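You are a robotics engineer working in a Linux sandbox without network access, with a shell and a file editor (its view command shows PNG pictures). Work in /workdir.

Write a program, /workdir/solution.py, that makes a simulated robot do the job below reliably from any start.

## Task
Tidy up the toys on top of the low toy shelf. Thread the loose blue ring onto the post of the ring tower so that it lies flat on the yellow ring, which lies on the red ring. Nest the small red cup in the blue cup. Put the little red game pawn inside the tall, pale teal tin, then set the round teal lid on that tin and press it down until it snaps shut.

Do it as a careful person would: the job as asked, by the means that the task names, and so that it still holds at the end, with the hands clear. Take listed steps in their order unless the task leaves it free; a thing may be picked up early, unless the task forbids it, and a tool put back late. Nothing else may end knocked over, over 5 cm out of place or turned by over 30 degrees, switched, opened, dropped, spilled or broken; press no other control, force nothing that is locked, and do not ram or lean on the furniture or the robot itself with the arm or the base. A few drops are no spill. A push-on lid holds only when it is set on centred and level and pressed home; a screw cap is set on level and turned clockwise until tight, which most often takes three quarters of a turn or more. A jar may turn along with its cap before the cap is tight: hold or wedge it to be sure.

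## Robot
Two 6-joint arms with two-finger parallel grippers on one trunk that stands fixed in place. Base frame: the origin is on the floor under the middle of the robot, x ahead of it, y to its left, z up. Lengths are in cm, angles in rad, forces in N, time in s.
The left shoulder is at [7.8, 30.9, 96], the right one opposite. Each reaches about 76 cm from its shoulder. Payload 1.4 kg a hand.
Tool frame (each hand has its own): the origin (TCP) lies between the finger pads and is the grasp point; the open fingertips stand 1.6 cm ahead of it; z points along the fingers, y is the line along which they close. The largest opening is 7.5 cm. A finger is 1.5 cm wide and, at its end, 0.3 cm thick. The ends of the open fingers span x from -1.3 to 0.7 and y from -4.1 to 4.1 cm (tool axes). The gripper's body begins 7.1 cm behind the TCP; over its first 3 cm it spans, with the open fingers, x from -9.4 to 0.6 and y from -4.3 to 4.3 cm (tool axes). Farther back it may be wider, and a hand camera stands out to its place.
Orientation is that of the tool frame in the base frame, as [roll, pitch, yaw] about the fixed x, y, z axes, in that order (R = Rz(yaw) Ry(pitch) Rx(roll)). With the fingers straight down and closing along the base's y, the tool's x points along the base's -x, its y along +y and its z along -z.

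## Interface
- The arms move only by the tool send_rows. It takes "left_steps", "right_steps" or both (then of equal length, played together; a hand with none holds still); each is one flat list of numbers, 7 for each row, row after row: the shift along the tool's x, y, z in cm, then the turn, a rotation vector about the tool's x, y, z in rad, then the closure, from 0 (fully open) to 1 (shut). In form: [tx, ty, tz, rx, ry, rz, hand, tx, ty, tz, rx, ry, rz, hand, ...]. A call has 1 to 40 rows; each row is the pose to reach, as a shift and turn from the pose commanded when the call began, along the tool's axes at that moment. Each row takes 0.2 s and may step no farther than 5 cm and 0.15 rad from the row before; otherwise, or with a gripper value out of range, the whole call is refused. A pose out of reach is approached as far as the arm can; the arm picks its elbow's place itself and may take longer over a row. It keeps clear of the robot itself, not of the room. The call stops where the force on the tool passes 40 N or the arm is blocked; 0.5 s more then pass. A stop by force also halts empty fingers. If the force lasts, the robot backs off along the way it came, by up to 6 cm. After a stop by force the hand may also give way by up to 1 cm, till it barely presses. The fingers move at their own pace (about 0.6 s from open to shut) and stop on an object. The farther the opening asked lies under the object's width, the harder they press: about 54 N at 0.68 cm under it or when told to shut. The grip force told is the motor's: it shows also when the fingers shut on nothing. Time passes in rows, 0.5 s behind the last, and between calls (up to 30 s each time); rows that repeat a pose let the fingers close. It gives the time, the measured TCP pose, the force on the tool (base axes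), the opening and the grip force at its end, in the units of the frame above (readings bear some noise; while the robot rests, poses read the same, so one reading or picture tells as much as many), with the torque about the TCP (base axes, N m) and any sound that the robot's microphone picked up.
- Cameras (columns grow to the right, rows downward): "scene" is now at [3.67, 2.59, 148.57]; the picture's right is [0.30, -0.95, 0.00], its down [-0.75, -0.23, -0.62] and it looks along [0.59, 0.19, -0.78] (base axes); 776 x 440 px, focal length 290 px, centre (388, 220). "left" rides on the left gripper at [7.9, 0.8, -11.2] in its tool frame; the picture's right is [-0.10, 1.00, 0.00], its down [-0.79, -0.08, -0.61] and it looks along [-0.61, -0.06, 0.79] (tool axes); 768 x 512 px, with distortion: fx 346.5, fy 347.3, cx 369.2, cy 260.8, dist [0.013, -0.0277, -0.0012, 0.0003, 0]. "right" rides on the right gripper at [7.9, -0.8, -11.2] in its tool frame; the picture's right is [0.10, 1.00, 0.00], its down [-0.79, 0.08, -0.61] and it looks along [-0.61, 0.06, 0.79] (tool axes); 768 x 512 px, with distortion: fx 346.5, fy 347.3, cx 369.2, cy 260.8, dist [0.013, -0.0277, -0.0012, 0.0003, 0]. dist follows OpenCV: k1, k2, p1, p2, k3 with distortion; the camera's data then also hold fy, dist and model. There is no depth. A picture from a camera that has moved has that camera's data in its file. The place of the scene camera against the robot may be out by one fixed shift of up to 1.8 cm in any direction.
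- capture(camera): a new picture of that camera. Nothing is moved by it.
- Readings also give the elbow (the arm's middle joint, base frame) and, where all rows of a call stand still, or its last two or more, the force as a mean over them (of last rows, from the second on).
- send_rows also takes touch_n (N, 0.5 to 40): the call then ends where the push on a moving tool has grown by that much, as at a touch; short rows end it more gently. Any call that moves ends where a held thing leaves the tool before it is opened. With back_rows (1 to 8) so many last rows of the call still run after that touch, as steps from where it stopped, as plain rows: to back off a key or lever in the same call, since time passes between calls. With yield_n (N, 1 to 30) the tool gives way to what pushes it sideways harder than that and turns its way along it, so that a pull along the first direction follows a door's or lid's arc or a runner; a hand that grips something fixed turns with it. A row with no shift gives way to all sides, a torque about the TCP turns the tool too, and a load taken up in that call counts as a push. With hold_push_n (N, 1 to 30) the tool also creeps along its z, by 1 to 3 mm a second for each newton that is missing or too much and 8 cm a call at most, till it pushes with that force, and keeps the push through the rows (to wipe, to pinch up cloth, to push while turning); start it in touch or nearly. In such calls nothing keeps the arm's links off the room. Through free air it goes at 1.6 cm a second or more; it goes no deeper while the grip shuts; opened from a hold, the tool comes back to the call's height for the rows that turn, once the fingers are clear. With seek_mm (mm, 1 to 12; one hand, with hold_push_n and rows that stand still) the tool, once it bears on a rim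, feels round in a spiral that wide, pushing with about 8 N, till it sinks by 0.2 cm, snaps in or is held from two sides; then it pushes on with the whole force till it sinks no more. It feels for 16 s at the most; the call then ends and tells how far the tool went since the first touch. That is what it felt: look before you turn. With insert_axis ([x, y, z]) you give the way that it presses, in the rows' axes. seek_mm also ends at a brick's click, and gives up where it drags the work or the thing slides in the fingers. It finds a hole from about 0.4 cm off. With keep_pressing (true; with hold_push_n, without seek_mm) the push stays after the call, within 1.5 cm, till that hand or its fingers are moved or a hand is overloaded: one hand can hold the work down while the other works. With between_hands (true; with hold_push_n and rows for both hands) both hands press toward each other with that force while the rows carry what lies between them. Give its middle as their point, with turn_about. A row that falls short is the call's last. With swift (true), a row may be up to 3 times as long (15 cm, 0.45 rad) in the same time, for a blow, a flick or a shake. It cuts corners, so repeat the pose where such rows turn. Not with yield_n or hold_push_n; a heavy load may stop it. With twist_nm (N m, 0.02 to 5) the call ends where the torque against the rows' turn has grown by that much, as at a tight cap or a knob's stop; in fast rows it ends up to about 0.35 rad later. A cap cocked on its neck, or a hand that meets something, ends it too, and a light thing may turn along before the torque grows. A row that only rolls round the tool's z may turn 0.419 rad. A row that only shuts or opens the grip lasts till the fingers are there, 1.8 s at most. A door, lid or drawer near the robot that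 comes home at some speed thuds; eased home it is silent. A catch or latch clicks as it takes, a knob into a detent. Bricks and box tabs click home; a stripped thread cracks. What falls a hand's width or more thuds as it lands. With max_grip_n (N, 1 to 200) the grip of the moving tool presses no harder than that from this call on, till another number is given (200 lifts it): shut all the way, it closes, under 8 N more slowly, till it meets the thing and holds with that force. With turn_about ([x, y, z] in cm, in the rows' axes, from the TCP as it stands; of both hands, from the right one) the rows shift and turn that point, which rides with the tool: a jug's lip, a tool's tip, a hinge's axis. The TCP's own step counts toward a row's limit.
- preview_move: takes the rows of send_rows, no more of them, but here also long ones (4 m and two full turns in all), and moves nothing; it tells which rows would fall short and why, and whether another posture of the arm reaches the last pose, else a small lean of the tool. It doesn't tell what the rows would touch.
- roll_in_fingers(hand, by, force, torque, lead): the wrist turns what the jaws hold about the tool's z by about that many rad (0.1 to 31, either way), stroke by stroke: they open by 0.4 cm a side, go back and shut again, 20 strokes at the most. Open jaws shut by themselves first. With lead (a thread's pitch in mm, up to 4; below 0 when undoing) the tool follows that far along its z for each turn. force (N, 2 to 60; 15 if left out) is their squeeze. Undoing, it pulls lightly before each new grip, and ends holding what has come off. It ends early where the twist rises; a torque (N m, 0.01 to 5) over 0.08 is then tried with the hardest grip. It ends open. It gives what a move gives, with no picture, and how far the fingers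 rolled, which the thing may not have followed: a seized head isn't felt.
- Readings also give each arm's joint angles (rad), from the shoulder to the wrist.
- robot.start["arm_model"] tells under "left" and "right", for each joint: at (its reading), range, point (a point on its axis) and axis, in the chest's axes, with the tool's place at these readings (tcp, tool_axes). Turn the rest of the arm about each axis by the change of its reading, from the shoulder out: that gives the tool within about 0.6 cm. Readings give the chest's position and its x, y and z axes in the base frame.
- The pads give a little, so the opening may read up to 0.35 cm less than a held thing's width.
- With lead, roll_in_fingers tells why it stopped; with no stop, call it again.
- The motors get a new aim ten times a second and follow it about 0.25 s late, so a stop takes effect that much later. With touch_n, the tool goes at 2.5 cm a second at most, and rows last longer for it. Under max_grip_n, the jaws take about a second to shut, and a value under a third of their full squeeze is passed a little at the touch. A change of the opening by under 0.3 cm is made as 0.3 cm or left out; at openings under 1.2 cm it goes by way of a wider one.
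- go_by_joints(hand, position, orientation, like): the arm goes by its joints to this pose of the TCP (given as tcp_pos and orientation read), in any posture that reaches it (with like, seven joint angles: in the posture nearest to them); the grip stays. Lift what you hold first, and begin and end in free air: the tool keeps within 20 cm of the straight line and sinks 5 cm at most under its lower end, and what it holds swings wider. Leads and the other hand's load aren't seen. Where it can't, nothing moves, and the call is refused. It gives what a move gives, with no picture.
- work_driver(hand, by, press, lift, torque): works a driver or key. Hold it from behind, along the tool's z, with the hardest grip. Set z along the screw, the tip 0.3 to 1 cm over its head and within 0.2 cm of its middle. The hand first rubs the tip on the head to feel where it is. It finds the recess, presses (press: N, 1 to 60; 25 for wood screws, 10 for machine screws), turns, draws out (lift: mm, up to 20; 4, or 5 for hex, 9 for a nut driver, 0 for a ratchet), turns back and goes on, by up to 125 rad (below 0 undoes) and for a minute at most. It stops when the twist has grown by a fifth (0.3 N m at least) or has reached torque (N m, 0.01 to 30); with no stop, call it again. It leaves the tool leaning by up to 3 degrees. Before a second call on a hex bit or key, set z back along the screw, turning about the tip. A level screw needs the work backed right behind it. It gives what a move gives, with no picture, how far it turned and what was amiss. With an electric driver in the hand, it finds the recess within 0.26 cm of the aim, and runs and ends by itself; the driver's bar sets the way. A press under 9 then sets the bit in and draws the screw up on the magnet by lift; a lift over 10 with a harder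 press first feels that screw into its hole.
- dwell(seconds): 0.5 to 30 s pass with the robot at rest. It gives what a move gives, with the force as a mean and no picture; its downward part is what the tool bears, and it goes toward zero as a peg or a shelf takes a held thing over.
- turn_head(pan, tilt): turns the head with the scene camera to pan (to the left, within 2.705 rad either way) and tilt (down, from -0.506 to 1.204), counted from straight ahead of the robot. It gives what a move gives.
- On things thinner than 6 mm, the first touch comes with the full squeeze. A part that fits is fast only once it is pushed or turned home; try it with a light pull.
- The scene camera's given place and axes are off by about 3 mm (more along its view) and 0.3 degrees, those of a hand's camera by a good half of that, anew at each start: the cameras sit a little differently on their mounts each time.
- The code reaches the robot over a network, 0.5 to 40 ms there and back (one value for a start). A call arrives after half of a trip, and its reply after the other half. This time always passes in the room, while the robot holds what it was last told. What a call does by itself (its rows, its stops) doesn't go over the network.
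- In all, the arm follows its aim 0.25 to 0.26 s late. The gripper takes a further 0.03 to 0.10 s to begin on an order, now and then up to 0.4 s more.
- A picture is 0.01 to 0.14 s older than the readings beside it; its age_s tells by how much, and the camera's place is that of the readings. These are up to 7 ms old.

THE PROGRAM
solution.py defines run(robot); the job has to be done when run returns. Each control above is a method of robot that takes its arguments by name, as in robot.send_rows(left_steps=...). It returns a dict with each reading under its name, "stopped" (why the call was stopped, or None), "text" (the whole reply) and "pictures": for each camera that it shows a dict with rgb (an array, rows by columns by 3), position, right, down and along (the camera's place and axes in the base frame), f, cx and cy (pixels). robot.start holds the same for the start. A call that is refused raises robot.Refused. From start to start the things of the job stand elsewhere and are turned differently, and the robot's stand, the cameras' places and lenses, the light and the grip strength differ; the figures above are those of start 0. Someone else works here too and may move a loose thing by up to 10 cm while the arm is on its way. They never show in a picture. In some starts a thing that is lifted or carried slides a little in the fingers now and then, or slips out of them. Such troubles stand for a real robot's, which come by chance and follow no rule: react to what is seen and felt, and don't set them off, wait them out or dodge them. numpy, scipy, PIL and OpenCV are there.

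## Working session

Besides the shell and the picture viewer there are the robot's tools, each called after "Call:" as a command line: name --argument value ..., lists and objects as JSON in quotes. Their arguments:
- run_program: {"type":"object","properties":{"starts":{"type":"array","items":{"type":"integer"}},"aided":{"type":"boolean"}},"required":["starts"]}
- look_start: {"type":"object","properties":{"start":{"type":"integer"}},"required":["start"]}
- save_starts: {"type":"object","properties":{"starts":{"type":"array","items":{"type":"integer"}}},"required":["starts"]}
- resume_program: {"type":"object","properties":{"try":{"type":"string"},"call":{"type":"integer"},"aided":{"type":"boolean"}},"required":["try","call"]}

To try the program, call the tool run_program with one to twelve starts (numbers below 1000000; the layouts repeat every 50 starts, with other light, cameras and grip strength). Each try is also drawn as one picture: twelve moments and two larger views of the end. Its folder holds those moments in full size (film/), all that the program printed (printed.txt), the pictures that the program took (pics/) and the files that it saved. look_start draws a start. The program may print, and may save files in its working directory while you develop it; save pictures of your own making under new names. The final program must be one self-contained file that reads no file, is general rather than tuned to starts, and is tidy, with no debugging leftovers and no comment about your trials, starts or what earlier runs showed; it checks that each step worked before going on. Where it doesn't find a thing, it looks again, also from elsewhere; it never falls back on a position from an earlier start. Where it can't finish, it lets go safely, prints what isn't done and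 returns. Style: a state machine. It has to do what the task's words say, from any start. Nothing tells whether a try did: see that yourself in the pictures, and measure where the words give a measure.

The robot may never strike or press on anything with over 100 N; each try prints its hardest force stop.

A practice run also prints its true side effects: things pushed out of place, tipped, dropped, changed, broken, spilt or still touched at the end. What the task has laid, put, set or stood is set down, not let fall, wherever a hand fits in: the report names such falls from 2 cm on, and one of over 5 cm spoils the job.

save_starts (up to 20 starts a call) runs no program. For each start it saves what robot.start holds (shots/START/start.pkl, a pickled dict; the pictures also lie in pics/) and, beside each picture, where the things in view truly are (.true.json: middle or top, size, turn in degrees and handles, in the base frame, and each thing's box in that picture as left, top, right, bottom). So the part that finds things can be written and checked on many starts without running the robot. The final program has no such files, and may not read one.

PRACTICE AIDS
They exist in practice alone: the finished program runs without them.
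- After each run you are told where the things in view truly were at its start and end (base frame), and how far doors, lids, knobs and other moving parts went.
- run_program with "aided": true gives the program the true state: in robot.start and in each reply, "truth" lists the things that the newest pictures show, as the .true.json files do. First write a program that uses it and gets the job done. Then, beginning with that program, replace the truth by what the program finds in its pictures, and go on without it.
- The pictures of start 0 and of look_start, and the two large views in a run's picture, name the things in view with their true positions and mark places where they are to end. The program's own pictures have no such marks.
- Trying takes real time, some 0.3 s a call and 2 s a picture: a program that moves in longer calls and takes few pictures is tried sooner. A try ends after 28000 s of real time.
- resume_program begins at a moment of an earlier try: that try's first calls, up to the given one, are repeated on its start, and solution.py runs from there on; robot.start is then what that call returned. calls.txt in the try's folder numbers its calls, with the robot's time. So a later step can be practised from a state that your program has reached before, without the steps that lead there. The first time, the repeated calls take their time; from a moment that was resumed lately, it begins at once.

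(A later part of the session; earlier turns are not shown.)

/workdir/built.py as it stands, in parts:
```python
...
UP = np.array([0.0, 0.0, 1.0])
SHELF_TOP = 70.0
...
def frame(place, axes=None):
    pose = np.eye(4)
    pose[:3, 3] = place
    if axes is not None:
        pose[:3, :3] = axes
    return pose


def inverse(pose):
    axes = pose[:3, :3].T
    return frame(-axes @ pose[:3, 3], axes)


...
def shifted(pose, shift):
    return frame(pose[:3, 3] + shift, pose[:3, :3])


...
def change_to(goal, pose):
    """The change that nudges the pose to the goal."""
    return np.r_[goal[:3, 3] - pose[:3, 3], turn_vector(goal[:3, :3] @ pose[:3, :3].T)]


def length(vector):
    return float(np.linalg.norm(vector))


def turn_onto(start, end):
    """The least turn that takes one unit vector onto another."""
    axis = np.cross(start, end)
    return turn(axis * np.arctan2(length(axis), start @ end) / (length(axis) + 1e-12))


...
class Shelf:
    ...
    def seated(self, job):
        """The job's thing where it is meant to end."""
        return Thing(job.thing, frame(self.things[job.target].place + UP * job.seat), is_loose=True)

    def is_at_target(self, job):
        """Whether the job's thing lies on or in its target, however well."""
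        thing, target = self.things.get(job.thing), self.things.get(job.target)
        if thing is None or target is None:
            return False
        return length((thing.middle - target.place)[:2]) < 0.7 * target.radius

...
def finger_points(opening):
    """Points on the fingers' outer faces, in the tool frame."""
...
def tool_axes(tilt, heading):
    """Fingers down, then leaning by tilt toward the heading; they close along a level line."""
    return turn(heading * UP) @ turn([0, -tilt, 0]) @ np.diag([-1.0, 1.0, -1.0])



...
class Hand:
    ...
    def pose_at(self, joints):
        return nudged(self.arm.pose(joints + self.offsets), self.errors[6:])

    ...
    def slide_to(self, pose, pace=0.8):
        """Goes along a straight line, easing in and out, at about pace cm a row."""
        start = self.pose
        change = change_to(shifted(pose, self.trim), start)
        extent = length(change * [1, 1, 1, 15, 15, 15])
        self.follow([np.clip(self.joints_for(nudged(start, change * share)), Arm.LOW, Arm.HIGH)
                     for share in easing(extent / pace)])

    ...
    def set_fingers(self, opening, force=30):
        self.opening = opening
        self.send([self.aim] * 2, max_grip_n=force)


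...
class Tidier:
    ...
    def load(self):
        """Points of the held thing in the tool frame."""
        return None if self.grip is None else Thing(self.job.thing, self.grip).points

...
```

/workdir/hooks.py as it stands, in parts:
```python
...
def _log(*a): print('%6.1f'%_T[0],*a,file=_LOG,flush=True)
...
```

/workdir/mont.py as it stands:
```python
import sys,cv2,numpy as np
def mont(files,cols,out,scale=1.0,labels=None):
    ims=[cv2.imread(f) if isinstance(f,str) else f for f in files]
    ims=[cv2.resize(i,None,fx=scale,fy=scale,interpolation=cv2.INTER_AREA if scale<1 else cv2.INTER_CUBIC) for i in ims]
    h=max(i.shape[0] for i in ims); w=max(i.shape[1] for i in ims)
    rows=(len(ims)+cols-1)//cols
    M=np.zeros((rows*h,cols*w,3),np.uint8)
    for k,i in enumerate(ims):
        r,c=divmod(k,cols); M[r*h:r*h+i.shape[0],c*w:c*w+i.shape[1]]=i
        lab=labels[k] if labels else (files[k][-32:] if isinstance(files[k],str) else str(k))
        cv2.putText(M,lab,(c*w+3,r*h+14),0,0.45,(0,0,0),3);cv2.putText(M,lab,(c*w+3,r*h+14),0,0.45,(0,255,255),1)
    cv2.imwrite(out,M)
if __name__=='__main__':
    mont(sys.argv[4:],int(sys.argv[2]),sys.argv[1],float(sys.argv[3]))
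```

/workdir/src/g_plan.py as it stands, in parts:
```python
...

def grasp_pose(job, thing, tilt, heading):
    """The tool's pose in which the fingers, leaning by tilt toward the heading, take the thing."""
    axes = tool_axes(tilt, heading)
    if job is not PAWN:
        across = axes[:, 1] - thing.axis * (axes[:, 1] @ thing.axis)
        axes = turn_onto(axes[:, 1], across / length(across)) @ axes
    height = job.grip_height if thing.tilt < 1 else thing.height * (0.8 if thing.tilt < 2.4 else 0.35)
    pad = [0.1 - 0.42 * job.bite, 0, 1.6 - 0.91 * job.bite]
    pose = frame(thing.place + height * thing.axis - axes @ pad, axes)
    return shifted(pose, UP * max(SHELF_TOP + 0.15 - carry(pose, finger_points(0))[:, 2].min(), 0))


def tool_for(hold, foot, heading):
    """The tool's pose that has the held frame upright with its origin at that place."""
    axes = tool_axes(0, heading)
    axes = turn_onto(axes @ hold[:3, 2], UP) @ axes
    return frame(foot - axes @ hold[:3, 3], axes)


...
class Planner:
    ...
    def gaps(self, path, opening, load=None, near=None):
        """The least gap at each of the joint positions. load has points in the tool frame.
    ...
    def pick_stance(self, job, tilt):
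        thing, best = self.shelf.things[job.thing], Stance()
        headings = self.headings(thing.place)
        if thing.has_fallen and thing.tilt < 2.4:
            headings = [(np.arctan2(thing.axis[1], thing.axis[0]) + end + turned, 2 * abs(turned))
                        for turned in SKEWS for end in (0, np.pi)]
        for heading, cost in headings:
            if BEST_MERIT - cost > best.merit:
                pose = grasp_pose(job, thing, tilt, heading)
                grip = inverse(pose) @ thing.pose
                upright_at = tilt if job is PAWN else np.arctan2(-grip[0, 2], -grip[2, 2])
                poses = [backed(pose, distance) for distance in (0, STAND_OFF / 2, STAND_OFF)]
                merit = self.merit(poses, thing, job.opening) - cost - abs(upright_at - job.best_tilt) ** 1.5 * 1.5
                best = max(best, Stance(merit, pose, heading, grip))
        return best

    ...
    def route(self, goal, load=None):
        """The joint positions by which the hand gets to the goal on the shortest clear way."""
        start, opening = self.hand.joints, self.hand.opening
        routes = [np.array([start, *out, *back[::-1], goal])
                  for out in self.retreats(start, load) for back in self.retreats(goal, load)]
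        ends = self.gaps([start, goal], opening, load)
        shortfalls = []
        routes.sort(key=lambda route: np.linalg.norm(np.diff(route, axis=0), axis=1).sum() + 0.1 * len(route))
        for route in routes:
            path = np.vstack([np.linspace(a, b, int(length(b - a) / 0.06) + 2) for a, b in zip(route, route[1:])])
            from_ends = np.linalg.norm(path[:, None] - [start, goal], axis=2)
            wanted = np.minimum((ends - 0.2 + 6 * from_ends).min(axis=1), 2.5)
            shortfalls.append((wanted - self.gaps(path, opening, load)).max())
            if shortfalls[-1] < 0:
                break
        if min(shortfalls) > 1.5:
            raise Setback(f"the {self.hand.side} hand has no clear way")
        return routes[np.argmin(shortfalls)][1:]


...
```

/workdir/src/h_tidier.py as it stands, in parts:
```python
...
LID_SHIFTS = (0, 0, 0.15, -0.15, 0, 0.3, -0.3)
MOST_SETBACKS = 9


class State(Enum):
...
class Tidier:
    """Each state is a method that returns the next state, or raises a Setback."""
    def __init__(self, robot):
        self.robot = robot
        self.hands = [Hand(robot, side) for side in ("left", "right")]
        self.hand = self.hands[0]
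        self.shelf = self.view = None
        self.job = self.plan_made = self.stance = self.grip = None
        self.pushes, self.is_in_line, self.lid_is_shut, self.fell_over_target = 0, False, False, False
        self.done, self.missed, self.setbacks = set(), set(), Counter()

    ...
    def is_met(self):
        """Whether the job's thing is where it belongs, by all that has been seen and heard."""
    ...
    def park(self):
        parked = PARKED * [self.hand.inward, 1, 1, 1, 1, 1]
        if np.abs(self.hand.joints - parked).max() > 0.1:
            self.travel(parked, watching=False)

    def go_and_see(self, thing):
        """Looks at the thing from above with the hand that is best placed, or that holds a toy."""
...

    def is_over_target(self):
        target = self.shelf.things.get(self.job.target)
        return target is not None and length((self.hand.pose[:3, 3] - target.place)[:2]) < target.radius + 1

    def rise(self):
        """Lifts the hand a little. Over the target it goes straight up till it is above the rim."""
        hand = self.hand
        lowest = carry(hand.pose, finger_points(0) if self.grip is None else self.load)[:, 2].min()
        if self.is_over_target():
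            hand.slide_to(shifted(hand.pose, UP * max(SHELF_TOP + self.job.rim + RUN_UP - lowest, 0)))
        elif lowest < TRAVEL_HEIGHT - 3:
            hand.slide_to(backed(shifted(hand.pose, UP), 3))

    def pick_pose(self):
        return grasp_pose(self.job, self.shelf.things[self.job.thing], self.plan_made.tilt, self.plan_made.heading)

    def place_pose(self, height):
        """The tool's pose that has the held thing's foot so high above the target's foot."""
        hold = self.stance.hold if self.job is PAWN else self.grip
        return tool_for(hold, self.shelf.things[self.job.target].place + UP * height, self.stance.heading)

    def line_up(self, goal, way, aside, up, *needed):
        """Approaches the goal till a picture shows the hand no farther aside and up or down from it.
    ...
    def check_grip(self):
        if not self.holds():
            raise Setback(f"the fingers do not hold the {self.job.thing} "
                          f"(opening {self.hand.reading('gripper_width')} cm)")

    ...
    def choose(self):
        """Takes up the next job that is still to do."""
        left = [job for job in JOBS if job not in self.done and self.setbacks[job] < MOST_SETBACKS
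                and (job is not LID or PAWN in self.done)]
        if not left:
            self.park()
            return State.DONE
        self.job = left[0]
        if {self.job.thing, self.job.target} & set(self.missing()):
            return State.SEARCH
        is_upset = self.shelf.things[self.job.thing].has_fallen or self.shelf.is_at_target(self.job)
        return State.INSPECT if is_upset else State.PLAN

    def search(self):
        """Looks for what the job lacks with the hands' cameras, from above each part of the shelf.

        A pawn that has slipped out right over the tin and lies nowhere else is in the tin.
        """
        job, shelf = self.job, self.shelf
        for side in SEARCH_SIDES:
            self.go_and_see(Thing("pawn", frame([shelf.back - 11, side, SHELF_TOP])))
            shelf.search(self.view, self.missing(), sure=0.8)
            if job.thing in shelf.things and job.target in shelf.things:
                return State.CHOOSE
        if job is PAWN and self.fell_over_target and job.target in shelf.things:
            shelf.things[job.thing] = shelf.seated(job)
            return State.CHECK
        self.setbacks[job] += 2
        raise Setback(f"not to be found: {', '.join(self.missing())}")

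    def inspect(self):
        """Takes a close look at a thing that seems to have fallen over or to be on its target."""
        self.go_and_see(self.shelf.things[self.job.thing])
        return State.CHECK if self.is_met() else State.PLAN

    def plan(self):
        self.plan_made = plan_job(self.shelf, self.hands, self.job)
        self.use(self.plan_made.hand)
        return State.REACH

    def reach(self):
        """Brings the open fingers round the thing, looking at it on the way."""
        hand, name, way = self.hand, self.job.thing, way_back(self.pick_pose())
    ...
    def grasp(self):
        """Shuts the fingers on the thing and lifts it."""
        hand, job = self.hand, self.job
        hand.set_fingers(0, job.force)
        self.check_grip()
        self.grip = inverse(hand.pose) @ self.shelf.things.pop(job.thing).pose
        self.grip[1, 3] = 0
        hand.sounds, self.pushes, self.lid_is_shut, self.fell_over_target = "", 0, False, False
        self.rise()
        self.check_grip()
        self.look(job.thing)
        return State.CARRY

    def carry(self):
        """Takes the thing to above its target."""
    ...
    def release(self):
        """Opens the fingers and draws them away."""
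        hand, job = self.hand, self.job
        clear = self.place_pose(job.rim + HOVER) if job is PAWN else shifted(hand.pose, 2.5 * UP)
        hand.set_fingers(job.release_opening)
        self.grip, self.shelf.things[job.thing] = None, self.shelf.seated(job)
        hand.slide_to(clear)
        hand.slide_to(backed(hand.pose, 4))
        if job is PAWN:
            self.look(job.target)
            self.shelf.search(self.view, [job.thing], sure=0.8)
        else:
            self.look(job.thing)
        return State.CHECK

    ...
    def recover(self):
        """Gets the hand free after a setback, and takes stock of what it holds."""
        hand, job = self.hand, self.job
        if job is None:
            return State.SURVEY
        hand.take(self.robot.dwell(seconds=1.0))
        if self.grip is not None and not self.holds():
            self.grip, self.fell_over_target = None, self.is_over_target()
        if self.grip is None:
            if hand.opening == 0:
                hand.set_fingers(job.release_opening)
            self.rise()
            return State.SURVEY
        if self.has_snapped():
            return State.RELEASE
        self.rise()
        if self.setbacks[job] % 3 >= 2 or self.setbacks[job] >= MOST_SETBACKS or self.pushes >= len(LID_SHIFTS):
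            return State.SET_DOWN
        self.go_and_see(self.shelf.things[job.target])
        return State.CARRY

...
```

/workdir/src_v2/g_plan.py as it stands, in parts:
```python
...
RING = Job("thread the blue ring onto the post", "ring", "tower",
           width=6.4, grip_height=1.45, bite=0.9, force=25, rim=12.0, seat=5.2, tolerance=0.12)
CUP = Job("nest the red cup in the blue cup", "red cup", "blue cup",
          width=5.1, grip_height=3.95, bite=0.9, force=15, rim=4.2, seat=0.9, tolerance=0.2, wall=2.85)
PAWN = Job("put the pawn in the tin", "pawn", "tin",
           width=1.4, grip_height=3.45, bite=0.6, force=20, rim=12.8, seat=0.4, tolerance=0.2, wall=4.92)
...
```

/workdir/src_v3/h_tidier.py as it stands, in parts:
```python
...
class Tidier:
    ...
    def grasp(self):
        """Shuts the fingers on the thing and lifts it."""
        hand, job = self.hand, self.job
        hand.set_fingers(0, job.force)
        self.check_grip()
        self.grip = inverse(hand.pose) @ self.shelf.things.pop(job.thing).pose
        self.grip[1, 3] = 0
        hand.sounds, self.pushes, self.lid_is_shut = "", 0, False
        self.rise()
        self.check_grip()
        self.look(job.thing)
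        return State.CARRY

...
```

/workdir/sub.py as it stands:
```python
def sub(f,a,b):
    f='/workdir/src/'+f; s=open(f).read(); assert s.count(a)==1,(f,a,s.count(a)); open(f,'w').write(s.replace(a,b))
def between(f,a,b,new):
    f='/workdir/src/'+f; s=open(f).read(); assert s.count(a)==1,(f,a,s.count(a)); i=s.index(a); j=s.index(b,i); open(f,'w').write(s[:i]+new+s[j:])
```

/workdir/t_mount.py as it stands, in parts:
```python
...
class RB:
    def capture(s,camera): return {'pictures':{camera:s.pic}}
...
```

Call:
run_program --starts '[50,53,55,58,62,66,67,68,71,72,74,76]' --aided true

```text
start 50: the program ran to its end; ended at 232 s after 145 calls; force stops 0; side effects: none; picture: runs/029_start50/film.png
truly, at the start (base frame, cm): tower ring middle [52.3, 12.2, 70.9], turned -80.0 degrees; tower ring middle [62.8, 17.0, 74.3], turned 180.0 degrees; stacking cup middle [69.2, -1.3, 72.0], turned 103.0 degrees; stacking cup top [54.8, -8.8, 70.5], turned -52.0 degrees; game pawn middle [55.1, -30.3, 72.1], turned -174.0 degrees; tea caddy middle [68.8, -12.5, 76.4], turned 83.0 degrees; leafy plant middle [55.3, 49.8, 85.2], turned 180.0 degrees; stacking cup middle [54.8, -8.8, 72.1], turned -52.0 degrees
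truly, at the end (base frame, cm): tower ring middle [62.8, 17.0, 76.1], turned -73.0 degrees; tower ring middle [62.8, 17.0, 74.3], turned 180.0 degrees; stacking cup middle [55.5, -9.4, 72.9], turned 93.0 degrees; stacking cup top [55.5, -9.4, 70.5], turned -53.0 degrees; game pawn middle [72.7, -11.4, 72.5], turned -158.0 degrees; tea caddy middle [69.7, -12.3, 76.4], turned 83.0 degrees
Done: thread the blue ring onto the post
Done: nest the red cup in the blue cup
Done: put the pawn in the tin
Done: press the lid onto the tin

start 53: the program ran to its end; ended at 230 s after 147 calls; force stops 0; side effects: none; picture: runs/029_start53/film.png
truly, at the start (base frame, cm): tower ring middle [45.7, 18.8, 70.9], turned -92.0 degrees; tower ring middle [55.8, 22.0, 74.3], turned 180.0 degrees; stacking cup middle [63.8, 6.1, 72.0], turned 57.0 degrees; stacking cup top [49.5, -9.9, 70.5], turned -129.0 degrees; game pawn middle [40.8, -9.5, 72.1], turned 77.0 degrees; tea caddy middle [61.3, -5.1, 76.4], turned -87.0 degrees; leafy plant middle [50.3, 54.8, 85.2], turned 180.0 degrees; stacking cup middle [49.5, -9.9, 72.1], turned -129.0 degrees; tea caddy lid middle [58.8, -22.0, 71.7], turned 180.0 degrees
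truly, at the end (base frame, cm): tower ring middle [55.6, 22.0, 76.1], turned -89.0 degrees; tower ring middle [55.8, 22.0, 74.3], turned 180.0 degrees; stacking cup middle [49.9, -10.3, 73.2], turned 47.0 degrees; stacking cup top [49.9, -10.3, 70.5], turned -128.0 degrees; game pawn middle [64.4, -3.8, 72.5], turned 69.0 degrees; tea caddy middle [61.4, -5.0, 76.4], turned -89.0 degrees; leafy plant middle [50.3, 54.8, 85.2], turned 180.0 degrees
Done: thread the blue ring onto the post
Done: nest the red cup in the blue cup
Done: put the pawn in the tin
Done: press the lid onto the tin

start 55: the program ran to its end; ended at 223 s after 141 calls; force stops 0; side effects: none; picture: runs/029_start55/film.png
truly, at the start (base frame, cm): tower ring middle [57.5, 9.1, 70.9], turned 16.0 degrees; tower ring middle [61.7, 22.0, 74.3], turned 180.0 degrees; stacking cup middle [67.5, 4.4, 72.0], turned 69.0 degrees; stacking cup top [45.4, 5.5, 70.5], turned -92.0 degrees; game pawn middle [47.1, -16.5, 72.1], turned 76.0 degrees; tea caddy middle [62.7, -7.8, 76.4], turned -140.0 degrees; stacking cup middle [45.4, 5.5, 72.1], turned -92.0 degrees; leafy plant middle [55.3, 54.8, 85.2], turned 180.0 degrees
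truly, at the end (base frame, cm): tower ring middle [61.6, 22.0, 76.1], turned 27.0 degrees; tower ring middle [61.7, 22.0, 74.3], turned 180.0 degrees; stacking cup middle [45.4, 5.5, 72.9], turned 76.0 degrees; stacking cup top [45.4, 5.6, 70.5], turned -93.0 degrees; game pawn middle [65.3, -7.0, 72.5], turned 66.0 degrees; tea caddy middle [62.8, -7.7, 76.4], turned -140.0 degrees
Done: thread the blue ring onto the post
Done: nest the red cup in the blue cup
Done: put the pawn in the tin
Done: press the lid onto the tin

start 58: the program ran to its end; ended at 221 s after 140 calls; force stops 0; side effects: none; picture: runs/029_start58/film.png
truly, at the start (base frame, cm): tower ring middle [39.1, 22.0, 70.9], turned -60.0 degrees; tower ring middle [50.7, 22.0, 74.3], turned 180.0 degrees; stacking cup middle [51.8, 7.6, 72.0], turned 157.0 degrees; stacking cup top [40.6, -14.8, 70.5], turned 38.0 degrees; game pawn middle [38.6, -25.3, 72.1], turned 27.0 degrees; tea caddy middle [58.4, -3.8, 76.4], turned -102.0 degrees; stacking cup middle [40.6, -14.8, 72.1], turned 38.0 degrees; tower ring middle [50.7, 22.0, 72.5], turned 180.0 degrees; ring tower middle [50.7, 22.0, 76.0], turned 180.0 degrees; crayon picture of flowers middle [64.1, 8.0, 128.0], turned -90.0 degrees; tea caddy lid middle [53.7, -22.0, 71.7], turned 180.0 degrees
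truly, at the end (base frame, cm): tower ring middle [50.4, 22.1, 76.1], turned -57.0 degrees; tower ring middle [50.7, 22.0, 74.3], turned 180.0 degrees; stacking cup middle [40.7, -14.9, 72.9], turned 139.0 degrees; stacking cup top [40.7, -14.9, 70.5], turned 37.0 degrees; game pawn middle [61.7, -3.6, 72.5], turned 20.0 degrees; tea caddy middle [58.7, -3.7, 76.4], turned -103.0 degrees; leafy plant middle [45.3, 54.8, 85.2], turned 180.0 degrees
Done: thread the blue ring onto the post
Done: nest the red cup in the blue cup
Done: put the pawn in the tin
Done: press the lid onto the tin

start 62: the program ran to its end; ended at 234 s after 151 calls; force stops 0; side effects: none; picture: runs/029_start62/film.png
truly, at the start (base frame, cm): tower ring middle [43.4, 16.6, 70.9], turned 16.0 degrees; tower ring middle [56.2, 27.0, 74.3], turned 180.0 degrees; stacking cup middle [65.3, 13.9, 72.0], turned 162.0 degrees; stacking cup top [44.9, 5.3, 70.5], turned 130.0 degrees; game pawn middle [44.4, -11.3, 72.1], turned -133.0 degrees; tea caddy middle [63.4, 1.5, 76.4], turned 99.0 degrees; stacking cup middle [44.9, 5.3, 72.1], turned 130.0 degrees; leafy plant middle [50.3, 59.8, 85.2], turned 180.0 degrees
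truly, at the end (base frame, cm): tower ring middle [56.1, 26.9, 76.1], turned 73.0 degrees; tower ring middle [56.2, 27.0, 74.3], turned 180.0 degrees; stacking cup middle [44.9, 5.3, 73.2], turned 133.0 degrees; tea caddy middle [63.9, 1.8, 76.4], turned 99.0 degrees; leafy plant middle [50.3, 59.8, 85.2], turned 180.0 degrees
Done: thread the blue ring onto the post
Done: nest the red cup in the blue cup
Done: put the pawn in the tin
Done: press the lid onto the tin

start 66: the program ran to its end; ended at 277 s after 170 calls; force stops 0; side effects: none; picture: runs/029_start66/film.png
truly, at the start (base frame, cm): tower ring middle [36.4, 3.7, 70.9], turned -106.0 degrees; tower ring middle [48.0, 14.8, 74.3], turned 180.0 degrees; stacking cup middle [59.2, 1.7, 72.0], turned -164.0 degrees; stacking cup top [43.3, -5.7, 70.5], turned -160.0 degrees; game pawn middle [45.2, -20.1, 72.1], turned 122.0 degrees; tea caddy middle [55.3, -11.3, 76.4], turned -64.0 degrees; stacking cup middle [43.3, -5.7, 72.1], turned -160.0 degrees; tower ring middle [48.0, 14.8, 72.5], turned 180.0 degrees; ring tower middle [48.0, 14.8, 76.0], turned 180.0 degrees; tea caddy lid middle [51.0, -29.2, 71.7], turned 180.0 degrees
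truly, at the end (base frame, cm): tower ring middle [47.9, 14.8, 76.1], turned -85.0 degrees; tower ring middle [48.0, 14.8, 74.3], turned 180.0 degrees; stacking cup middle [43.3, -5.4, 72.9], turned 165.0 degrees; stacking cup top [43.3, -5.4, 70.5], turned -161.0 degrees; game pawn middle [58.1, -11.1, 72.5], turned 109.0 degrees; tea caddy middle [55.5, -11.3, 76.4], turned -64.0 degrees; leafy plant middle [45.3, 49.8, 85.2], turned 180.0 degrees
GRASP: the left arm was stopped: stopped in row 6 (left hand): the held thing left the tool; the commanded pose is now the measured one
Done: thread the blue ring onto the post
Done: nest the red cup in the blue cup
Done: put the pawn in the tin
Done: press the lid onto the tin

start 67: the program ran to its end; ended at 260 s after 157 calls; force stops 0; side effects: none; picture: runs/029_start67/film.png
truly, at the start (base frame, cm): tower ring middle [42.6, 11.9, 70.9], turned 165.0 degrees; tower ring middle [56.1, 27.0, 74.3], turned -180.0 degrees; stacking cup middle [56.9, 13.5, 72.0], turned 13.0 degrees; stacking cup top [44.1, -1.3, 70.5], turned -16.0 degrees; game pawn middle [41.6, -15.4, 72.1], turned -39.0 degrees; tea caddy middle [62.7, -0.4, 76.4], turned 3.0 degrees; stacking cup middle [44.1, -1.3, 72.1], turned -16.0 degrees; leafy plant middle [50.3, 59.8, 85.2], turned 180.0 degrees
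truly, at the end (base frame, cm): tower ring middle [56.1, 27.0, 76.1], turned -172.0 degrees; tower ring middle [56.1, 27.0, 74.3], turned -180.0 degrees; stacking cup middle [44.2, -1.3, 72.9], turned -6.0 degrees; stacking cup top [44.2, -1.3, 70.5], turned -17.0 degrees; game pawn middle [64.1, 0.8, 72.5], turned 24.0 degrees; tea caddy middle [62.8, -0.3, 76.4], turned 4.0 degrees
Done: thread the blue ring onto the post
Done: nest the red cup in the blue cup
Done: put the pawn in the tin
Done: press the lid onto the tin

start 68: the program ran to its end; ended at 236 s after 151 calls; force stops 0; side effects: none; picture: runs/029_start68/film.png
truly, at the start (base frame, cm): tower ring middle [41.2, 4.5, 70.9], turned -166.0 degrees; tower ring middle [55.5, 17.0, 74.3], turned 180.0 degrees; stacking cup middle [60.1, -1.6, 72.0], turned -143.0 degrees; stacking cup top [46.6, -8.5, 70.5], turned 152.0 degrees; game pawn middle [44.3, -20.1, 72.1], turned 14.0 degrees; tea caddy middle [58.5, -13.1, 76.4], turned 69.0 degrees; stacking cup middle [46.6, -8.5, 72.1], turned 152.0 degrees; tower ring middle [55.5, 17.0, 72.5], turned 180.0 degrees; ring tower middle [55.5, 17.0, 76.0], turned 180.0 degrees; tea caddy lid middle [58.5, -27.0, 71.7], turned 180.0 degrees
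truly, at the end (base frame, cm): tower ring middle [55.4, 17.0, 76.1], turned -144.0 degrees; tower ring middle [55.5, 17.0, 74.3], turned 180.0 degrees; stacking cup middle [47.1, -9.1, 72.9], turned -151.0 degrees; stacking cup top [47.1, -9.1, 70.5], turned 153.0 degrees; game pawn middle [60.5, -12.2, 72.5], turned 14.0 degrees; tea caddy middle [58.5, -13.1, 76.4], turned 69.0 degrees; leafy plant middle [50.3, 49.8, 85.2], turned 180.0 degrees
Done: thread the blue ring onto the post
Done: nest the red cup in the blue cup
Done: put the pawn in the tin
Done: press the lid onto the tin

start 71: the program ran to its end; ended at 227 s after 143 calls; force stops 0; side effects: none; picture: runs/029_start71/film.png
truly, at the start (base frame, cm): tower ring middle [37.4, 12.0, 70.9], turned 86.0 degrees; tower ring middle [51.2, 22.0, 74.3], turned 180.0 degrees; stacking cup middle [53.1, 6.8, 72.0], turned 8.0 degrees; stacking cup top [43.9, -10.7, 70.5], turned 29.0 degrees; game pawn middle [43.5, -18.3, 72.1], turned 112.0 degrees; tea caddy middle [57.1, -6.0, 76.4], turned 13.0 degrees; stacking cup middle [43.9, -10.7, 72.1], turned 29.0 degrees; tea caddy lid middle [54.2, -22.0, 71.7], turned 180.0 degrees; tower ring middle [51.2, 22.0, 72.5], turned 180.0 degrees; ring tower middle [51.2, 22.0, 76.0], turned 180.0 degrees
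truly, at the end (base frame, cm): tower ring middle [51.1, 22.1, 76.1], turned 106.0 degrees; tower ring middle [51.2, 22.0, 74.3], turned 180.0 degrees; stacking cup middle [43.9, -10.5, 73.2], turned -13.0 degrees; stacking cup top [43.8, -10.5, 70.5], turned 28.0 degrees; game pawn middle [59.8, -5.6, 72.5], turned 108.0 degrees; tea caddy middle [57.3, -5.9, 76.4], turned 14.0 degrees; leafy plant middle [45.3, 54.8, 85.2], turned 180.0 degrees
Done: thread the blue ring onto the post
Done: nest the red cup in the blue cup
Done: put the pawn in the tin
Done: press the lid onto the tin

start 72: the program ran to its end; ended at 228 s after 141 calls; force stops 0; side effects: none; picture: runs/029_start72/film.png
truly, at the start (base frame, cm): tower ring middle [37.9, 11.9, 70.9], turned 70.0 degrees; tower ring middle [48.0, 24.8, 74.3], turned 180.0 degrees; stacking cup middle [49.1, 11.0, 72.0], turned 129.0 degrees; stacking cup top [44.8, -6.7, 70.5], turned -138.0 degrees; game pawn middle [34.3, 2.0, 72.1], turned -120.0 degrees; tea caddy middle [56.4, -3.8, 76.4], turned 98.0 degrees; stacking cup middle [44.8, -6.7, 72.1], turned -138.0 degrees; tower ring middle [48.0, 24.8, 72.5], turned 180.0 degrees; ring tower middle [48.0, 24.8, 76.0], turned 180.0 degrees; tea caddy lid middle [51.0, -19.2, 71.7], turned 180.0 degrees; crayon picture of flowers middle [64.1, 13.0, 128.0], turned -90.0 degrees
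truly, at the end (base frame, cm): tower ring middle [48.0, 24.8, 76.1], turned 92.0 degrees; tower ring middle [48.0, 24.8, 74.3], turned 180.0 degrees; stacking cup middle [44.7, -6.7, 72.9], turned 120.0 degrees; stacking cup top [44.7, -6.8, 70.5], turned -138.0 degrees; tea caddy middle [56.6, -3.7, 76.4], turned 98.0 degrees; leafy plant middle [45.3, 59.8, 85.2], turned 180.0 degrees; tower ring middle [48.0, 24.8, 72.5], turned 180.0 degrees; ring tower middle [48.0, 24.8, 76.0], turned 180.0 degrees
Done: thread the blue ring onto the post
Done: nest the red cup in the blue cup
Done: put the pawn in the tin
Done: press the lid onto the tin

start 74: the program ran to its end; ended at 249 s after 150 calls; force stops 0; side effects: stacking cup n1 was dropped, not set down; picture: runs/029_start74/film.png
truly, at the start (base frame, cm): tower ring middle [42.1, 2.2, 70.9], turned 18.0 degrees; tower ring middle [57.5, 17.0, 74.3], turned 180.0 degrees; stacking cup middle [64.8, 0.3, 72.0], turned 147.0 degrees; stacking cup top [42.5, -8.7, 70.5], turned -131.0 degrees; game pawn middle [52.2, -13.3, 72.1], turned -64.0 degrees; tea caddy middle [62.5, -11.4, 76.4], turned 65.0 degrees; stacking cup middle [42.5, -8.7, 72.1], turned -131.0 degrees; tower ring middle [57.5, 17.0, 72.5], turned 180.0 degrees; ring tower middle [57.5, 17.0, 76.0], turned 180.0 degrees
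truly, at the end (base frame, cm): tower ring middle [57.5, 17.0, 76.1], turned 42.0 degrees; tower ring middle [57.5, 17.0, 74.3], turned 180.0 degrees; stacking cup middle [42.5, -8.6, 73.2], turned 148.0 degrees; stacking cup top [42.5, -8.6, 70.5], turned -126.0 degrees; game pawn middle [54.8, -6.7, 71.4], turned -56.0 degrees; tea caddy middle [56.9, -5.5, 76.4], turned 65.0 degrees; leafy plant middle [50.3, 49.8, 85.2], turned 180.0 degrees
CARRY: the left arm was stopped: stopped in row 16 (left hand): the held thing left the tool; the commanded pose is now the measured one
Done: thread the blue ring onto the post
Done: nest the red cup in the blue cup
Done: put the pawn in the tin
Done: press the lid onto the tin

start 76: the program ran to its end; ended at 228 s after 142 calls; force stops 0; side effects: none; picture: runs/029_start76/film.png
truly, at the start (base frame, cm): tower ring middle [37.7, -0.7, 70.9], turned 40.0 degrees; tower ring middle [52.3, 22.0, 74.3], turned 180.0 degrees; stacking cup middle [55.6, 8.5, 72.0], turned -52.0 degrees; stacking cup top [48.2, -5.7, 70.5], turned 13.0 degrees; game pawn middle [36.6, -14.2, 72.1], turned -155.0 degrees; tea caddy middle [58.3, -8.0, 76.4], turned 180.0 degrees; stacking cup middle [48.2, -5.7, 72.1], turned 13.0 degrees; tea caddy lid middle [55.3, -22.0, 71.7], turned 180.0 degrees; tower ring middle [52.3, 22.0, 72.5], turned 180.0 degrees; ring tower middle [52.3, 22.0, 76.0], turned 180.0 degrees
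truly, at the end (base frame, cm): tower ring middle [52.3, 22.1, 76.1], turned 70.0 degrees; tower ring middle [52.3, 22.0, 74.3], turned 180.0 degrees; stacking cup middle [48.2, -5.7, 72.9], turned -66.0 degrees; stacking cup top [48.2, -5.7, 70.5], turned 13.0 degrees; game pawn middle [60.3, -7.3, 72.5], turned -160.0 degrees; tea caddy middle [58.5, -8.0, 76.4], turned -180.0 degrees; leafy plant middle [45.3, 54.8, 85.2], turned 180.0 degrees
Done: thread the blue ring onto the post
Done: nest the red cup in the blue cup
Done: put the pawn in the tin
Done: press the lid onto the tin
```

```bash
cd /workdir && python summ.py 029
```

```text
029_start50 done 4 looks 46 [ring l42] [red l58] [pawn r22] [lid r54] !216.2  stopped in row 6 (right hand): the arm was blocked; the commanded po 
      END ring at [62.8 17.  75.2  0. ] | red cup at [55.5 -9.4 70.9  0. ] | pawn 3.1 z0.4 t0 | lid unseen 
029_start53 done 4 looks 46 [ring l34] ~40.1REACH [ring l34] ~43.4REACH [ring l34] [red l54] [pawn r22] [lid r46] !215.0    'snap'} 
      END ring at [55.6 22.  75.2  0. ] | red cup at [ 49.9 -10.3  71.1   1. ] | pawn 3.2 z0.4 t0 | lid unseen 
029_start55 done 4 looks 44 [ring l38] [red l54] [pawn r22] [lid r46] !209.0    'snap'} 
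      END ring at [61.6 22.  75.2  0. ] | red cup at [45.4  5.5 70.9  0. ] | pawn 2.6 z0.4 t0 | lid unseen 
029_start58 done 4 looks 44 [ring l34] [red l34] [pawn r22] [lid r46] !207.3    'snap'} 
      END ring at [50.4 22.1 75.2  0. ] | red cup at [ 40.7 -14.9  70.9   0. ] | pawn 3.0 z0.4 t0 | lid unseen 
029_start62 done 4 looks 49 [ring l34] ~41.8REACH [ring l38] [red l50] [pawn l34] [lid r54] !219.1    'snap'} 
      END ring at [56.1 26.9 75.2  0. ] | red cup at [44.9  5.3 71.1  3. ] | pawn unseen | lid unseen 
029_start66 done 4 looks 52 [ring l34] [red l50] !106.1  stopped in row 6 (left hand): the held thing left the tool; the comm <106.8 GRASP -> the left arm was stopped: stopped in row 6 (left hand): the held thing left the t> [red l38] ~135.2REACH [red l22] [pawn r22] [lid r34] !263.2    'snap'} 
      END ring at [47.9 14.8 75.2  0. ] | red cup at [43.3 -5.4 70.9  0. ] | pawn 2.6 z0.4 t0 | lid unseen 
029_start67 done 4 looks 50 [ring l34] [red l30] [pawn l34] ~149.8REACH [pawn r34] [lid r50] !244.6    'snap'} 
      END ring at [56.1 27.  75.2  0. ] | red cup at [44.2 -1.3 70.9  0. ] | pawn 1.7 z0.4 t0 | lid unseen 
029_start68 done 4 looks 45 [ring l34] [red l54] [pawn r30] [lid r34] ~216.2LIFT_ !222.6    'snap'} 
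      END ring at [55.4 17.  75.2  0. ] | red cup at [47.1 -9.1 70.9  0. ] | pawn 2.2 z0.4 t0 | lid unseen 
029_start71 done 4 looks 45 [ring l34] [red l38] [pawn r26] [lid r46] !213.4    'snap'} 
      END ring at [51.1 22.1 75.2  0. ] | red cup at [ 43.9 -10.5  71.1   2. ] | pawn 2.5 z0.4 t0 | lid unseen 
029_start72 done 4 looks 44 [ring l34] [red r38] [pawn r22] [lid r42] !209.5    'snap'} 
      END ring 0.0 z5.2 t0 | red cup at [44.7 -6.7 70.9  0. ] | pawn unseen | lid unseen 
029_start74 done 4 looks 43 [ring l34] [red l58] !112.1  stopped in row 16 (left hand): the held thing left the tool; the com <112.8 CARRY -> the left arm was stopped: stopped in row 16 (left hand): the held thing left the > ~139.5SEARC ~142.0INSPE [pawn r34] ~160.9REACH [pawn r42] [lid r34] !234.2    'snap'} 
      END ring at [57.5 17.  75.2  0. ] | red cup at [42.5 -8.6 71.   3. ] | pawn 2.4 z-0.7 t101 | lid unseen 
029_start76 done 4 looks 45 [ring l34] [red l38] [pawn r22] [lid r46] !210.4    'snap'} 
      END ring at [52.3 22.1 75.2  0. ] | red cup at [48.2 -5.7 70.9  0. ] | pawn 1.9 z0.4 t0 | lid unseen 
```

```bash
cd /workdir && sed -n '/plan red/,/plan pawn/p' runs/029_start74/log.txt | cut -c1-180 | tail -48; cat runs/029_start74/printed.txt; ls runs/029_start74
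```

```text
  96.1     swing left [61.61  2.62 79.93] miss [-0.2  -0.13 -0.31] w 7.5
  96.1   look 14 left d [ 0.03  0.17 -0.31] [-0.2  0.3 -0.1] tin:43/70 lid:35/56 red cup:84/96
  96.1        rel [22.19  9.08  0.  ] lean [-0.  0.] T0  grip [ 5.83 -0.17  8.79] true [22.3  9.   0.   0. ]
  98.1     slide miss [-0.14  0.04 -0.28] [ 0.1  0.2 -0.2] F [-4.4, 3.4, 2.1] w 7.5
  98.1   look 15 left d [ 0.09 -0.11  0.09] [0.2 0.1 0.1] tin:38/60 lid:30/44 red cup:90/100
  98.1        rel [22.1   9.06 -0.  ] lean [-0.  0.] T0  grip [4.26 0.01 5.21] true [22.3  9.   0.   0. ]
  99.9     slide miss [-0.03  0.11 -0.21] [0.1 0.3 0. ] F [-5.9, 1.9, 2.4] w 7.5
  99.9   look 16 left d [-0.01  0.01  0.1 ] [ 0.  -0.1  0. ] tin:46/62 lid:9/24 red cup:83/100
  99.9        rel [22.12  9.16  0.  ] lean [-0.  0.] T0  grip [2.94 0.01 2.88] true [22.3  9.   0.   0. ]
  99.9 REACH -> State.GRASP
 102.5     fingers (0, 15) 5.07 13.8
 104.6     slide miss [-0.01 -0.22  0.  ] [ 0.3  0.4 -0.1] F [4.8, -2.9, -2.9] w 5.07
 104.6   look 17 left d [-0.01  0.06 -0.16] [ 0.1  0.  -0. ] tin:46/71 lid:30/41
 104.6        rel [20.79  9.72  3.51] lean [ 0.5 -0.3] T1  grip [ 2.85 -0.02  2.77] true [21.   9.6  3.5  1. ]
 104.6 GRASP -> State.CARRY
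 107.4     swing left [57.07  4.51 89.67] miss [-0.15 -0.19 -0.25] w 5.07
 107.4   look 18 left d [-0.04 -0.07  0.05] [ 0.3 -0.  -0.1] tin:111/134 lid:67/71
 107.4        rel [14.47 12.54 15.82] lean [ 0.8 -0.8] T1  grip [2.85 0.01 2.77] true [14.6 12.4 15.7  1. ]
 112.1    ! send_rows stopped in row 16 (left hand): the held thing left the tool; the commanded pose is now the measured one {}
 112.8     swing left [42.7  -7.95 89.92] miss [ 0.06 -0.1  -0.  ] w 1.82
 112.8 CARRY -> the left arm was stopped: stopped in row 16 (left hand): the held thing left the tool; the commanded pose is now the measured one
 112.8   stance merit 3.8 head -46 height 2.0
 115.6     fingers (6.1,) 6.13 0.1
 116.8     slide miss [0. 0. 0.] [0. 0. 0.] F [0.8, 0.4, -0.4] w 6.13
 116.8 RECOVER -> State.SURVEY
 121.5     swing left [ 19.32  16.94 104.22] miss [0.05 0.01 0.05] w 6.13
 126.4     swing left [ 21.91  40.59 104.04] miss [-0.   -0.02 -0.15] w 6.13
 127.4   head plant[53.6, 51.8] tin[63.5, -11.0] pawn[53.0, -12.9] tower[58.3, 17.5] lid[61.6, -26.7] blue cup[43.2, -8.2]
 129.1   head plant[53.6, 51.8] tin[63.5, -11.0] pawn[53.0, -12.9] tower[58.3, 17.5] lid[61.6, -26.7] blue cup[43.2, -8.3]
 131.0   head plant[53.6, 51.8] tin[63.5, -11.0] pawn[53.0, -12.9] tower[58.3, 17.5] lid[61.6, -26.7] blue cup[43.2, -8.3]
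 131.0 SURVEY -> State.CHOOSE
 131.0 CHOOSE -> State.SEARCH
 135.8     swing left [ 22.46  21.04 104.17] miss [-0.15 -0.03 -0.  ] w 6.13
 139.5     swing left [47.95  6.04 89.62] miss [ 0.08 -0.01 -0.38] w 6.13
 139.5   look 19 left d [-0.05 -0.06  0.13] [-0.2 -0.1 -0. ] tin:92/112 pawn:38/40 tower:118/126 lid:50/53 blue cup:29/61
 139.5 SEARCH -> State.CHOOSE
 139.5 CHOOSE -> State.INSPECT
 142.0     swing left [38.14 -3.25 89.69] miss [-0.3  -0.05 -0.32] w 6.13
 142.0   look 20 left d [ 0.13  0.04 -0.15] [0.1 0.  0.2] tin:45/55 pawn:34/36 tower:20/21 lid:47/50 blue cup:39/50 red cup:22/29
 142.0        rel [-0.07 -0.24  1.17] lean [-2.2  4.8] T5 L grip [ 0.22 -0.11 19.77] true [0. 0. 1. 3.]
 142.0 INSPECT -> State.CHECK
 142.0 CHECK -> State.SURVEY
 148.7     swing left [ 21.76  40.48 104.07] miss [-0.24 -0.09 -0.09] w 6.13
 149.9   head plant[53.6, 51.8] tin[63.3, -11.0] pawn[53.0, -13.0] tower[58.3, 17.4] lid[61.4, -26.7] blue cup[43.4, -8.3]
 149.9 SURVEY -> State.CHOOSE
 149.9 CHOOSE -> State.PLAN
 149.9 PLAN -> State.REACH
 149.9   plan pawn right tilt 34 head 20 merit 5.9
CARRY: the left arm was stopped: stopped in row 16 (left hand): the held thing left the tool; the commanded pose is now the measured one
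Done: thread the blue ring onto the post
Done: nest the red cup in the blue cup
Done: put the pawn in the tin
Done: press the lid onto the tin
calls.pkl
calls.txt
data.pkl
film
film.png
log.txt
pics
printed.txt
solution.py
```

```bash
cd /workdir && cat > slides.py <<'E'
from dev import *
for pat in sys.argv[1:]:
  for f in sorted(glob.glob(f'runs/{pat}*/data.pkl')):
    D=pickle.load(open(f,'rb')); last=None
    for i,d in enumerate(D):
        if not d['held'] or d['job'] not in d['truth'] : last=None; continue
        n=d['job']; tr=d['truth'][n]
        g=[t for t in d['things'] if t[0]==n][-1][1]; g=inverse(d['tool'])@g
        if last is not None and last[0]==n:
            c=change_to(g,last[1])
            if length(c[:3])>0.25 or length(c[3:])>0.05 or abs(d['opening']-last[2])>0.07: print(f[5:-9],i,'%.0f'%d['t'],n,'shift',c[:3],'turn',np.degrees(c[3:]).round(0),'w',last[2],d['opening'],'true tilt',tr[3])
        last=(n,g,d['opening'])
E
python slides.py 019 023 025 026 027 028 029 | cut -c1-150 | head -70
```

```text
019_start0 73 424 lid shift [-0.22 -0.09  0.25] turn [-1. -4. -0.] w 2.43 2.43 true tilt 0.0
023_start0 9 56 ring shift [ 0.16 -0.    0.21] turn [ 1. -0.  0.] w 6.24 6.21 true tilt 0.0
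023_start0 24 140 red cup shift [-0.11  0.    0.23] turn [ 0.  1. -0.] w 5.01 4.83 true tilt 3.0
023_start0 28 150 red cup shift [-0.03 -0.24 -0.09] turn [ 3.  0. -2.] w 4.77 4.71 true tilt 4.0
023_start0 48 235 lid shift [0.18 0.06 0.34] turn [ 0. -2.  1.] w 2.4 2.4 true tilt 1.0
023_start0 52 254 lid shift [ 0.05  0.03 -0.03] turn [-0.  3. -0.] w 2.4 2.4 true tilt 6.0
023_start14 24 122 red cup shift [-0.04  0.03 -0.02] turn [-0.  0.  0.] w 5.05 4.93 true tilt 2.0
023_start25 18 103 red cup shift [-0.05 -0.02 -0.  ] turn [-0.  0.  0.] w 4.99 4.74 true tilt 2.0
023_start32 46 228 lid shift [ 0.08  0.01 -0.18] turn [0. 4. 0.] w 2.42 2.42 true tilt 6.0
023_start32 48 247 lid shift [ 0.18 -0.   -0.22] turn [-0.  7. -0.] w 2.42 2.42 true tilt 8.0
023_start32 49 260 lid shift [ 0.11 -0.01 -0.38] turn [-0.  5.  1.] w 2.42 2.42 true tilt 7.0
025_start13 23 120 red cup shift [-0.18  0.35 -0.1 ] turn [-2. -2.  2.] w 4.75 4.74 true tilt 5.0
025_start13 47 253 lid shift [-0.18 -0.01  0.19] turn [ 0. -4.  0.] w 2.42 2.43 true tilt 3.0
025_start2 25 139 red cup shift [ 0.06 -0.08  0.05] turn [ 1.  5. -1.] w 4.96 4.72 true tilt 5.0
026_start22 12 89 ring shift [ 0.18 -0.04  0.37] turn [ 0. -1. -1.] w 6.23 6.21 true tilt 0.0
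026_start8 44 235 pawn shift [0.16 0.02 0.04] turn [-1.  3.  0.] w 1.29 1.29 true tilt 24.0
027_start24 15 96 ring shift [0.33 0.   0.38] turn [ 0.  2. -0.] w 6.22 6.18 true tilt 3.0
027_start31 14 92 ring shift [ 0.15 -0.03  0.23] turn [ 0.  0. -1.] w 6.23 6.21 true tilt 179.0
027_start33 20 131 ring shift [0.23 0.01 0.41] turn [ 0. -3. -0.] w 6.26 6.21 true tilt 177.0
028_start23 25 149 lid shift [0.46 0.05 0.35] turn [-0.  2.  0.] w 2.42 2.4 true tilt 1.0
028_start23 29 170 lid shift [-0.22 -0.05 -0.32] turn [ 1.  1. -1.] w 2.4 2.4 true tilt 1.0
029_start76 8 61 ring shift [0.33 0.   0.2 ] turn [-0.  0. -0.] w 6.27 6.21 true tilt 1.0
```

```bash
cd /workdir && cat > /tmp/e.py <<'E'
import sys; sys.path.insert(0,'/workdir')
from sub import *
between('g_plan.py','def grasp_pose(','def tool_for','''def grasp_pose(shelf, job, tilt, heading):
    """The tool's pose in which the fingers, leaning by tilt toward the heading, take the job's thing."""
    thing, axes = shelf.things[job.thing], tool_axes(tilt, heading)
    if job is not PAWN:
        across = axes[:, 1] - thing.axis * (axes[:, 1] @ thing.axis)
        axes = turn_onto(axes[:, 1], across / length(across)) @ axes
    height = job.grip_height if thing.tilt < 1 else thing.height * (0.8 if thing.tilt < 2.4 else 0.35)
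    pad = [0.1 - 0.42 * job.bite, 0, 1.6 - 0.91 * job.bite]
    pose = frame(thing.place + height * thing.axis - axes @ pad, axes)
    floor = SHELF_TOP + (job.rim if job.wall and shelf.is_at_target(job) else 0)
    return shifted(pose, UP * max(floor + 0.15 - carry(pose, finger_points(0))[:, 2].min(), 0))


''')
sub('g_plan.py','pose = grasp_pose(job, thing, tilt, heading)','pose = grasp_pose(self.shelf, job, tilt, heading)')
sub('g_plan.py','''        ends = self.gaps([start, goal], opening, load)
''','''        if length(change_to(self.hand.pose_at(goal), self.hand.pose)[:3]) < 3:
            routes.append(np.array([start, goal]))
        ends = self.gaps([start, goal], opening, load)
''')
sub('h_tidier.py','return grasp_pose(self.job, self.shelf.things[self.job.thing], self.plan_made.tilt, self.plan_made.heading)','return grasp_pose(self.shelf, self.job, self.plan_made.tilt, self.plan_made.heading)')
sub('h_tidier.py','''        self.job = self.plan_made = self.stance = self.grip = None
        self.pushes, self.is_in_line, self.lid_is_shut, self.fell_over_target = 0, False, False, False
''','''        self.job = self.plan_made = self.stance = self.grip = self.slipped_at = None
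        self.pushes, self.is_in_line, self.lid_is_shut = 0, False, False
''')
between('h_tidier.py','    def is_over_target(self):','    def rise(','''    def is_over_target(self, pose):
        target = self.shelf.things.get(self.job.target)
        return target is not None and length((pose[:3, 3] - target.place)[:2]) < target.radius + 1

''')
sub('h_tidier.py','''        if self.is_over_target():
''','''        if self.is_over_target(hand.pose):
''')
sub('h_tidier.py','''        if job is PAWN and self.fell_over_target and job.target in shelf.things:''','''        if job is PAWN and self.slipped_at is not None and self.is_over_target(self.slipped_at):''')
between('h_tidier.py','    def inspect(self):','    def plan(self):','''    def inspect(self):
        """Takes a close look at a thing that seems to have fallen over or to be on its target.

        A ring or cup that has fallen into its place is taken again, to be set down there by hand.
        """
        job = self.job
        self.go_and_see(self.shelf.things[job.thing])
        has_fallen_in = (job in (RING, CUP) and self.slipped_at is not None and self.setbacks[job] < MOST_RETAKES
                         and self.slipped_at[2, 3] > SHELF_TOP + job.seat + 2)
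        return State.CHECK if self.is_met() and not has_fallen_in else State.PLAN

''')
sub('h_tidier.py','MOST_SETBACKS = 9\n','MOST_RETAKES = 6\nMOST_SETBACKS = 9\n')
sub('h_tidier.py','hand.sounds, self.pushes, self.lid_is_shut, self.fell_over_target = "", 0, False, False','hand.sounds, self.pushes, self.lid_is_shut = "", 0, False')
sub('h_tidier.py','self.grip, self.fell_over_target = None, self.is_over_target()','self.grip, self.slipped_at = None, hand.pose @ self.grip')
sub('h_tidier.py','''        self.grip, self.shelf.things[job.thing] = None, self.shelf.seated(job)
        hand.slide_to(clear)''','''        self.grip, self.slipped_at, self.shelf.things[job.thing] = None, None, self.shelf.seated(job)
        hand.slide_to(clear)''')
sub('h_tidier.py','''        self.job = left[0]
''','''        if self.job is not left[0]:
            self.job, self.slipped_at = left[0], None
''')
E
python /tmp/e.py; cat > fallin.py <<'E'

# ---- development: lets ring and cup fall into their places, and stops after the cup's job
_RD={RING:1,CUP:1}
_lower=Tidier.lower
def _lower2(s):
    if _RD.get(s.job):
        _RD[s.job]-=1; h=s.hand; j=s.job
        s.line_up(lambda: s.place_pose(j.rim+(0.5 if j is RING else 3)),UP,0.2,0.7,j.thing,j.target); h.set_fingers(7.5); s.robot.dwell(seconds=2)
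        _TRUTH.pop(j.thing,None); s.robot.capture(camera='scene'); _log('   ! DROPPED',_TRUTH.get(j.thing,0)-_TRUTH[j.target]); s.check_grip()
    return _lower(s)
Tidier.lower=_lower2
_choose=Tidier.choose
def _choose2(s):
    if CUP in s.done or s.setbacks[CUP]>7: s.park(); return State.DONE
    return _choose(s)
Tidier.choose=_choose2
E
./mk.sh hooks.py fallin.py
```

```text
1825 solution.py
```

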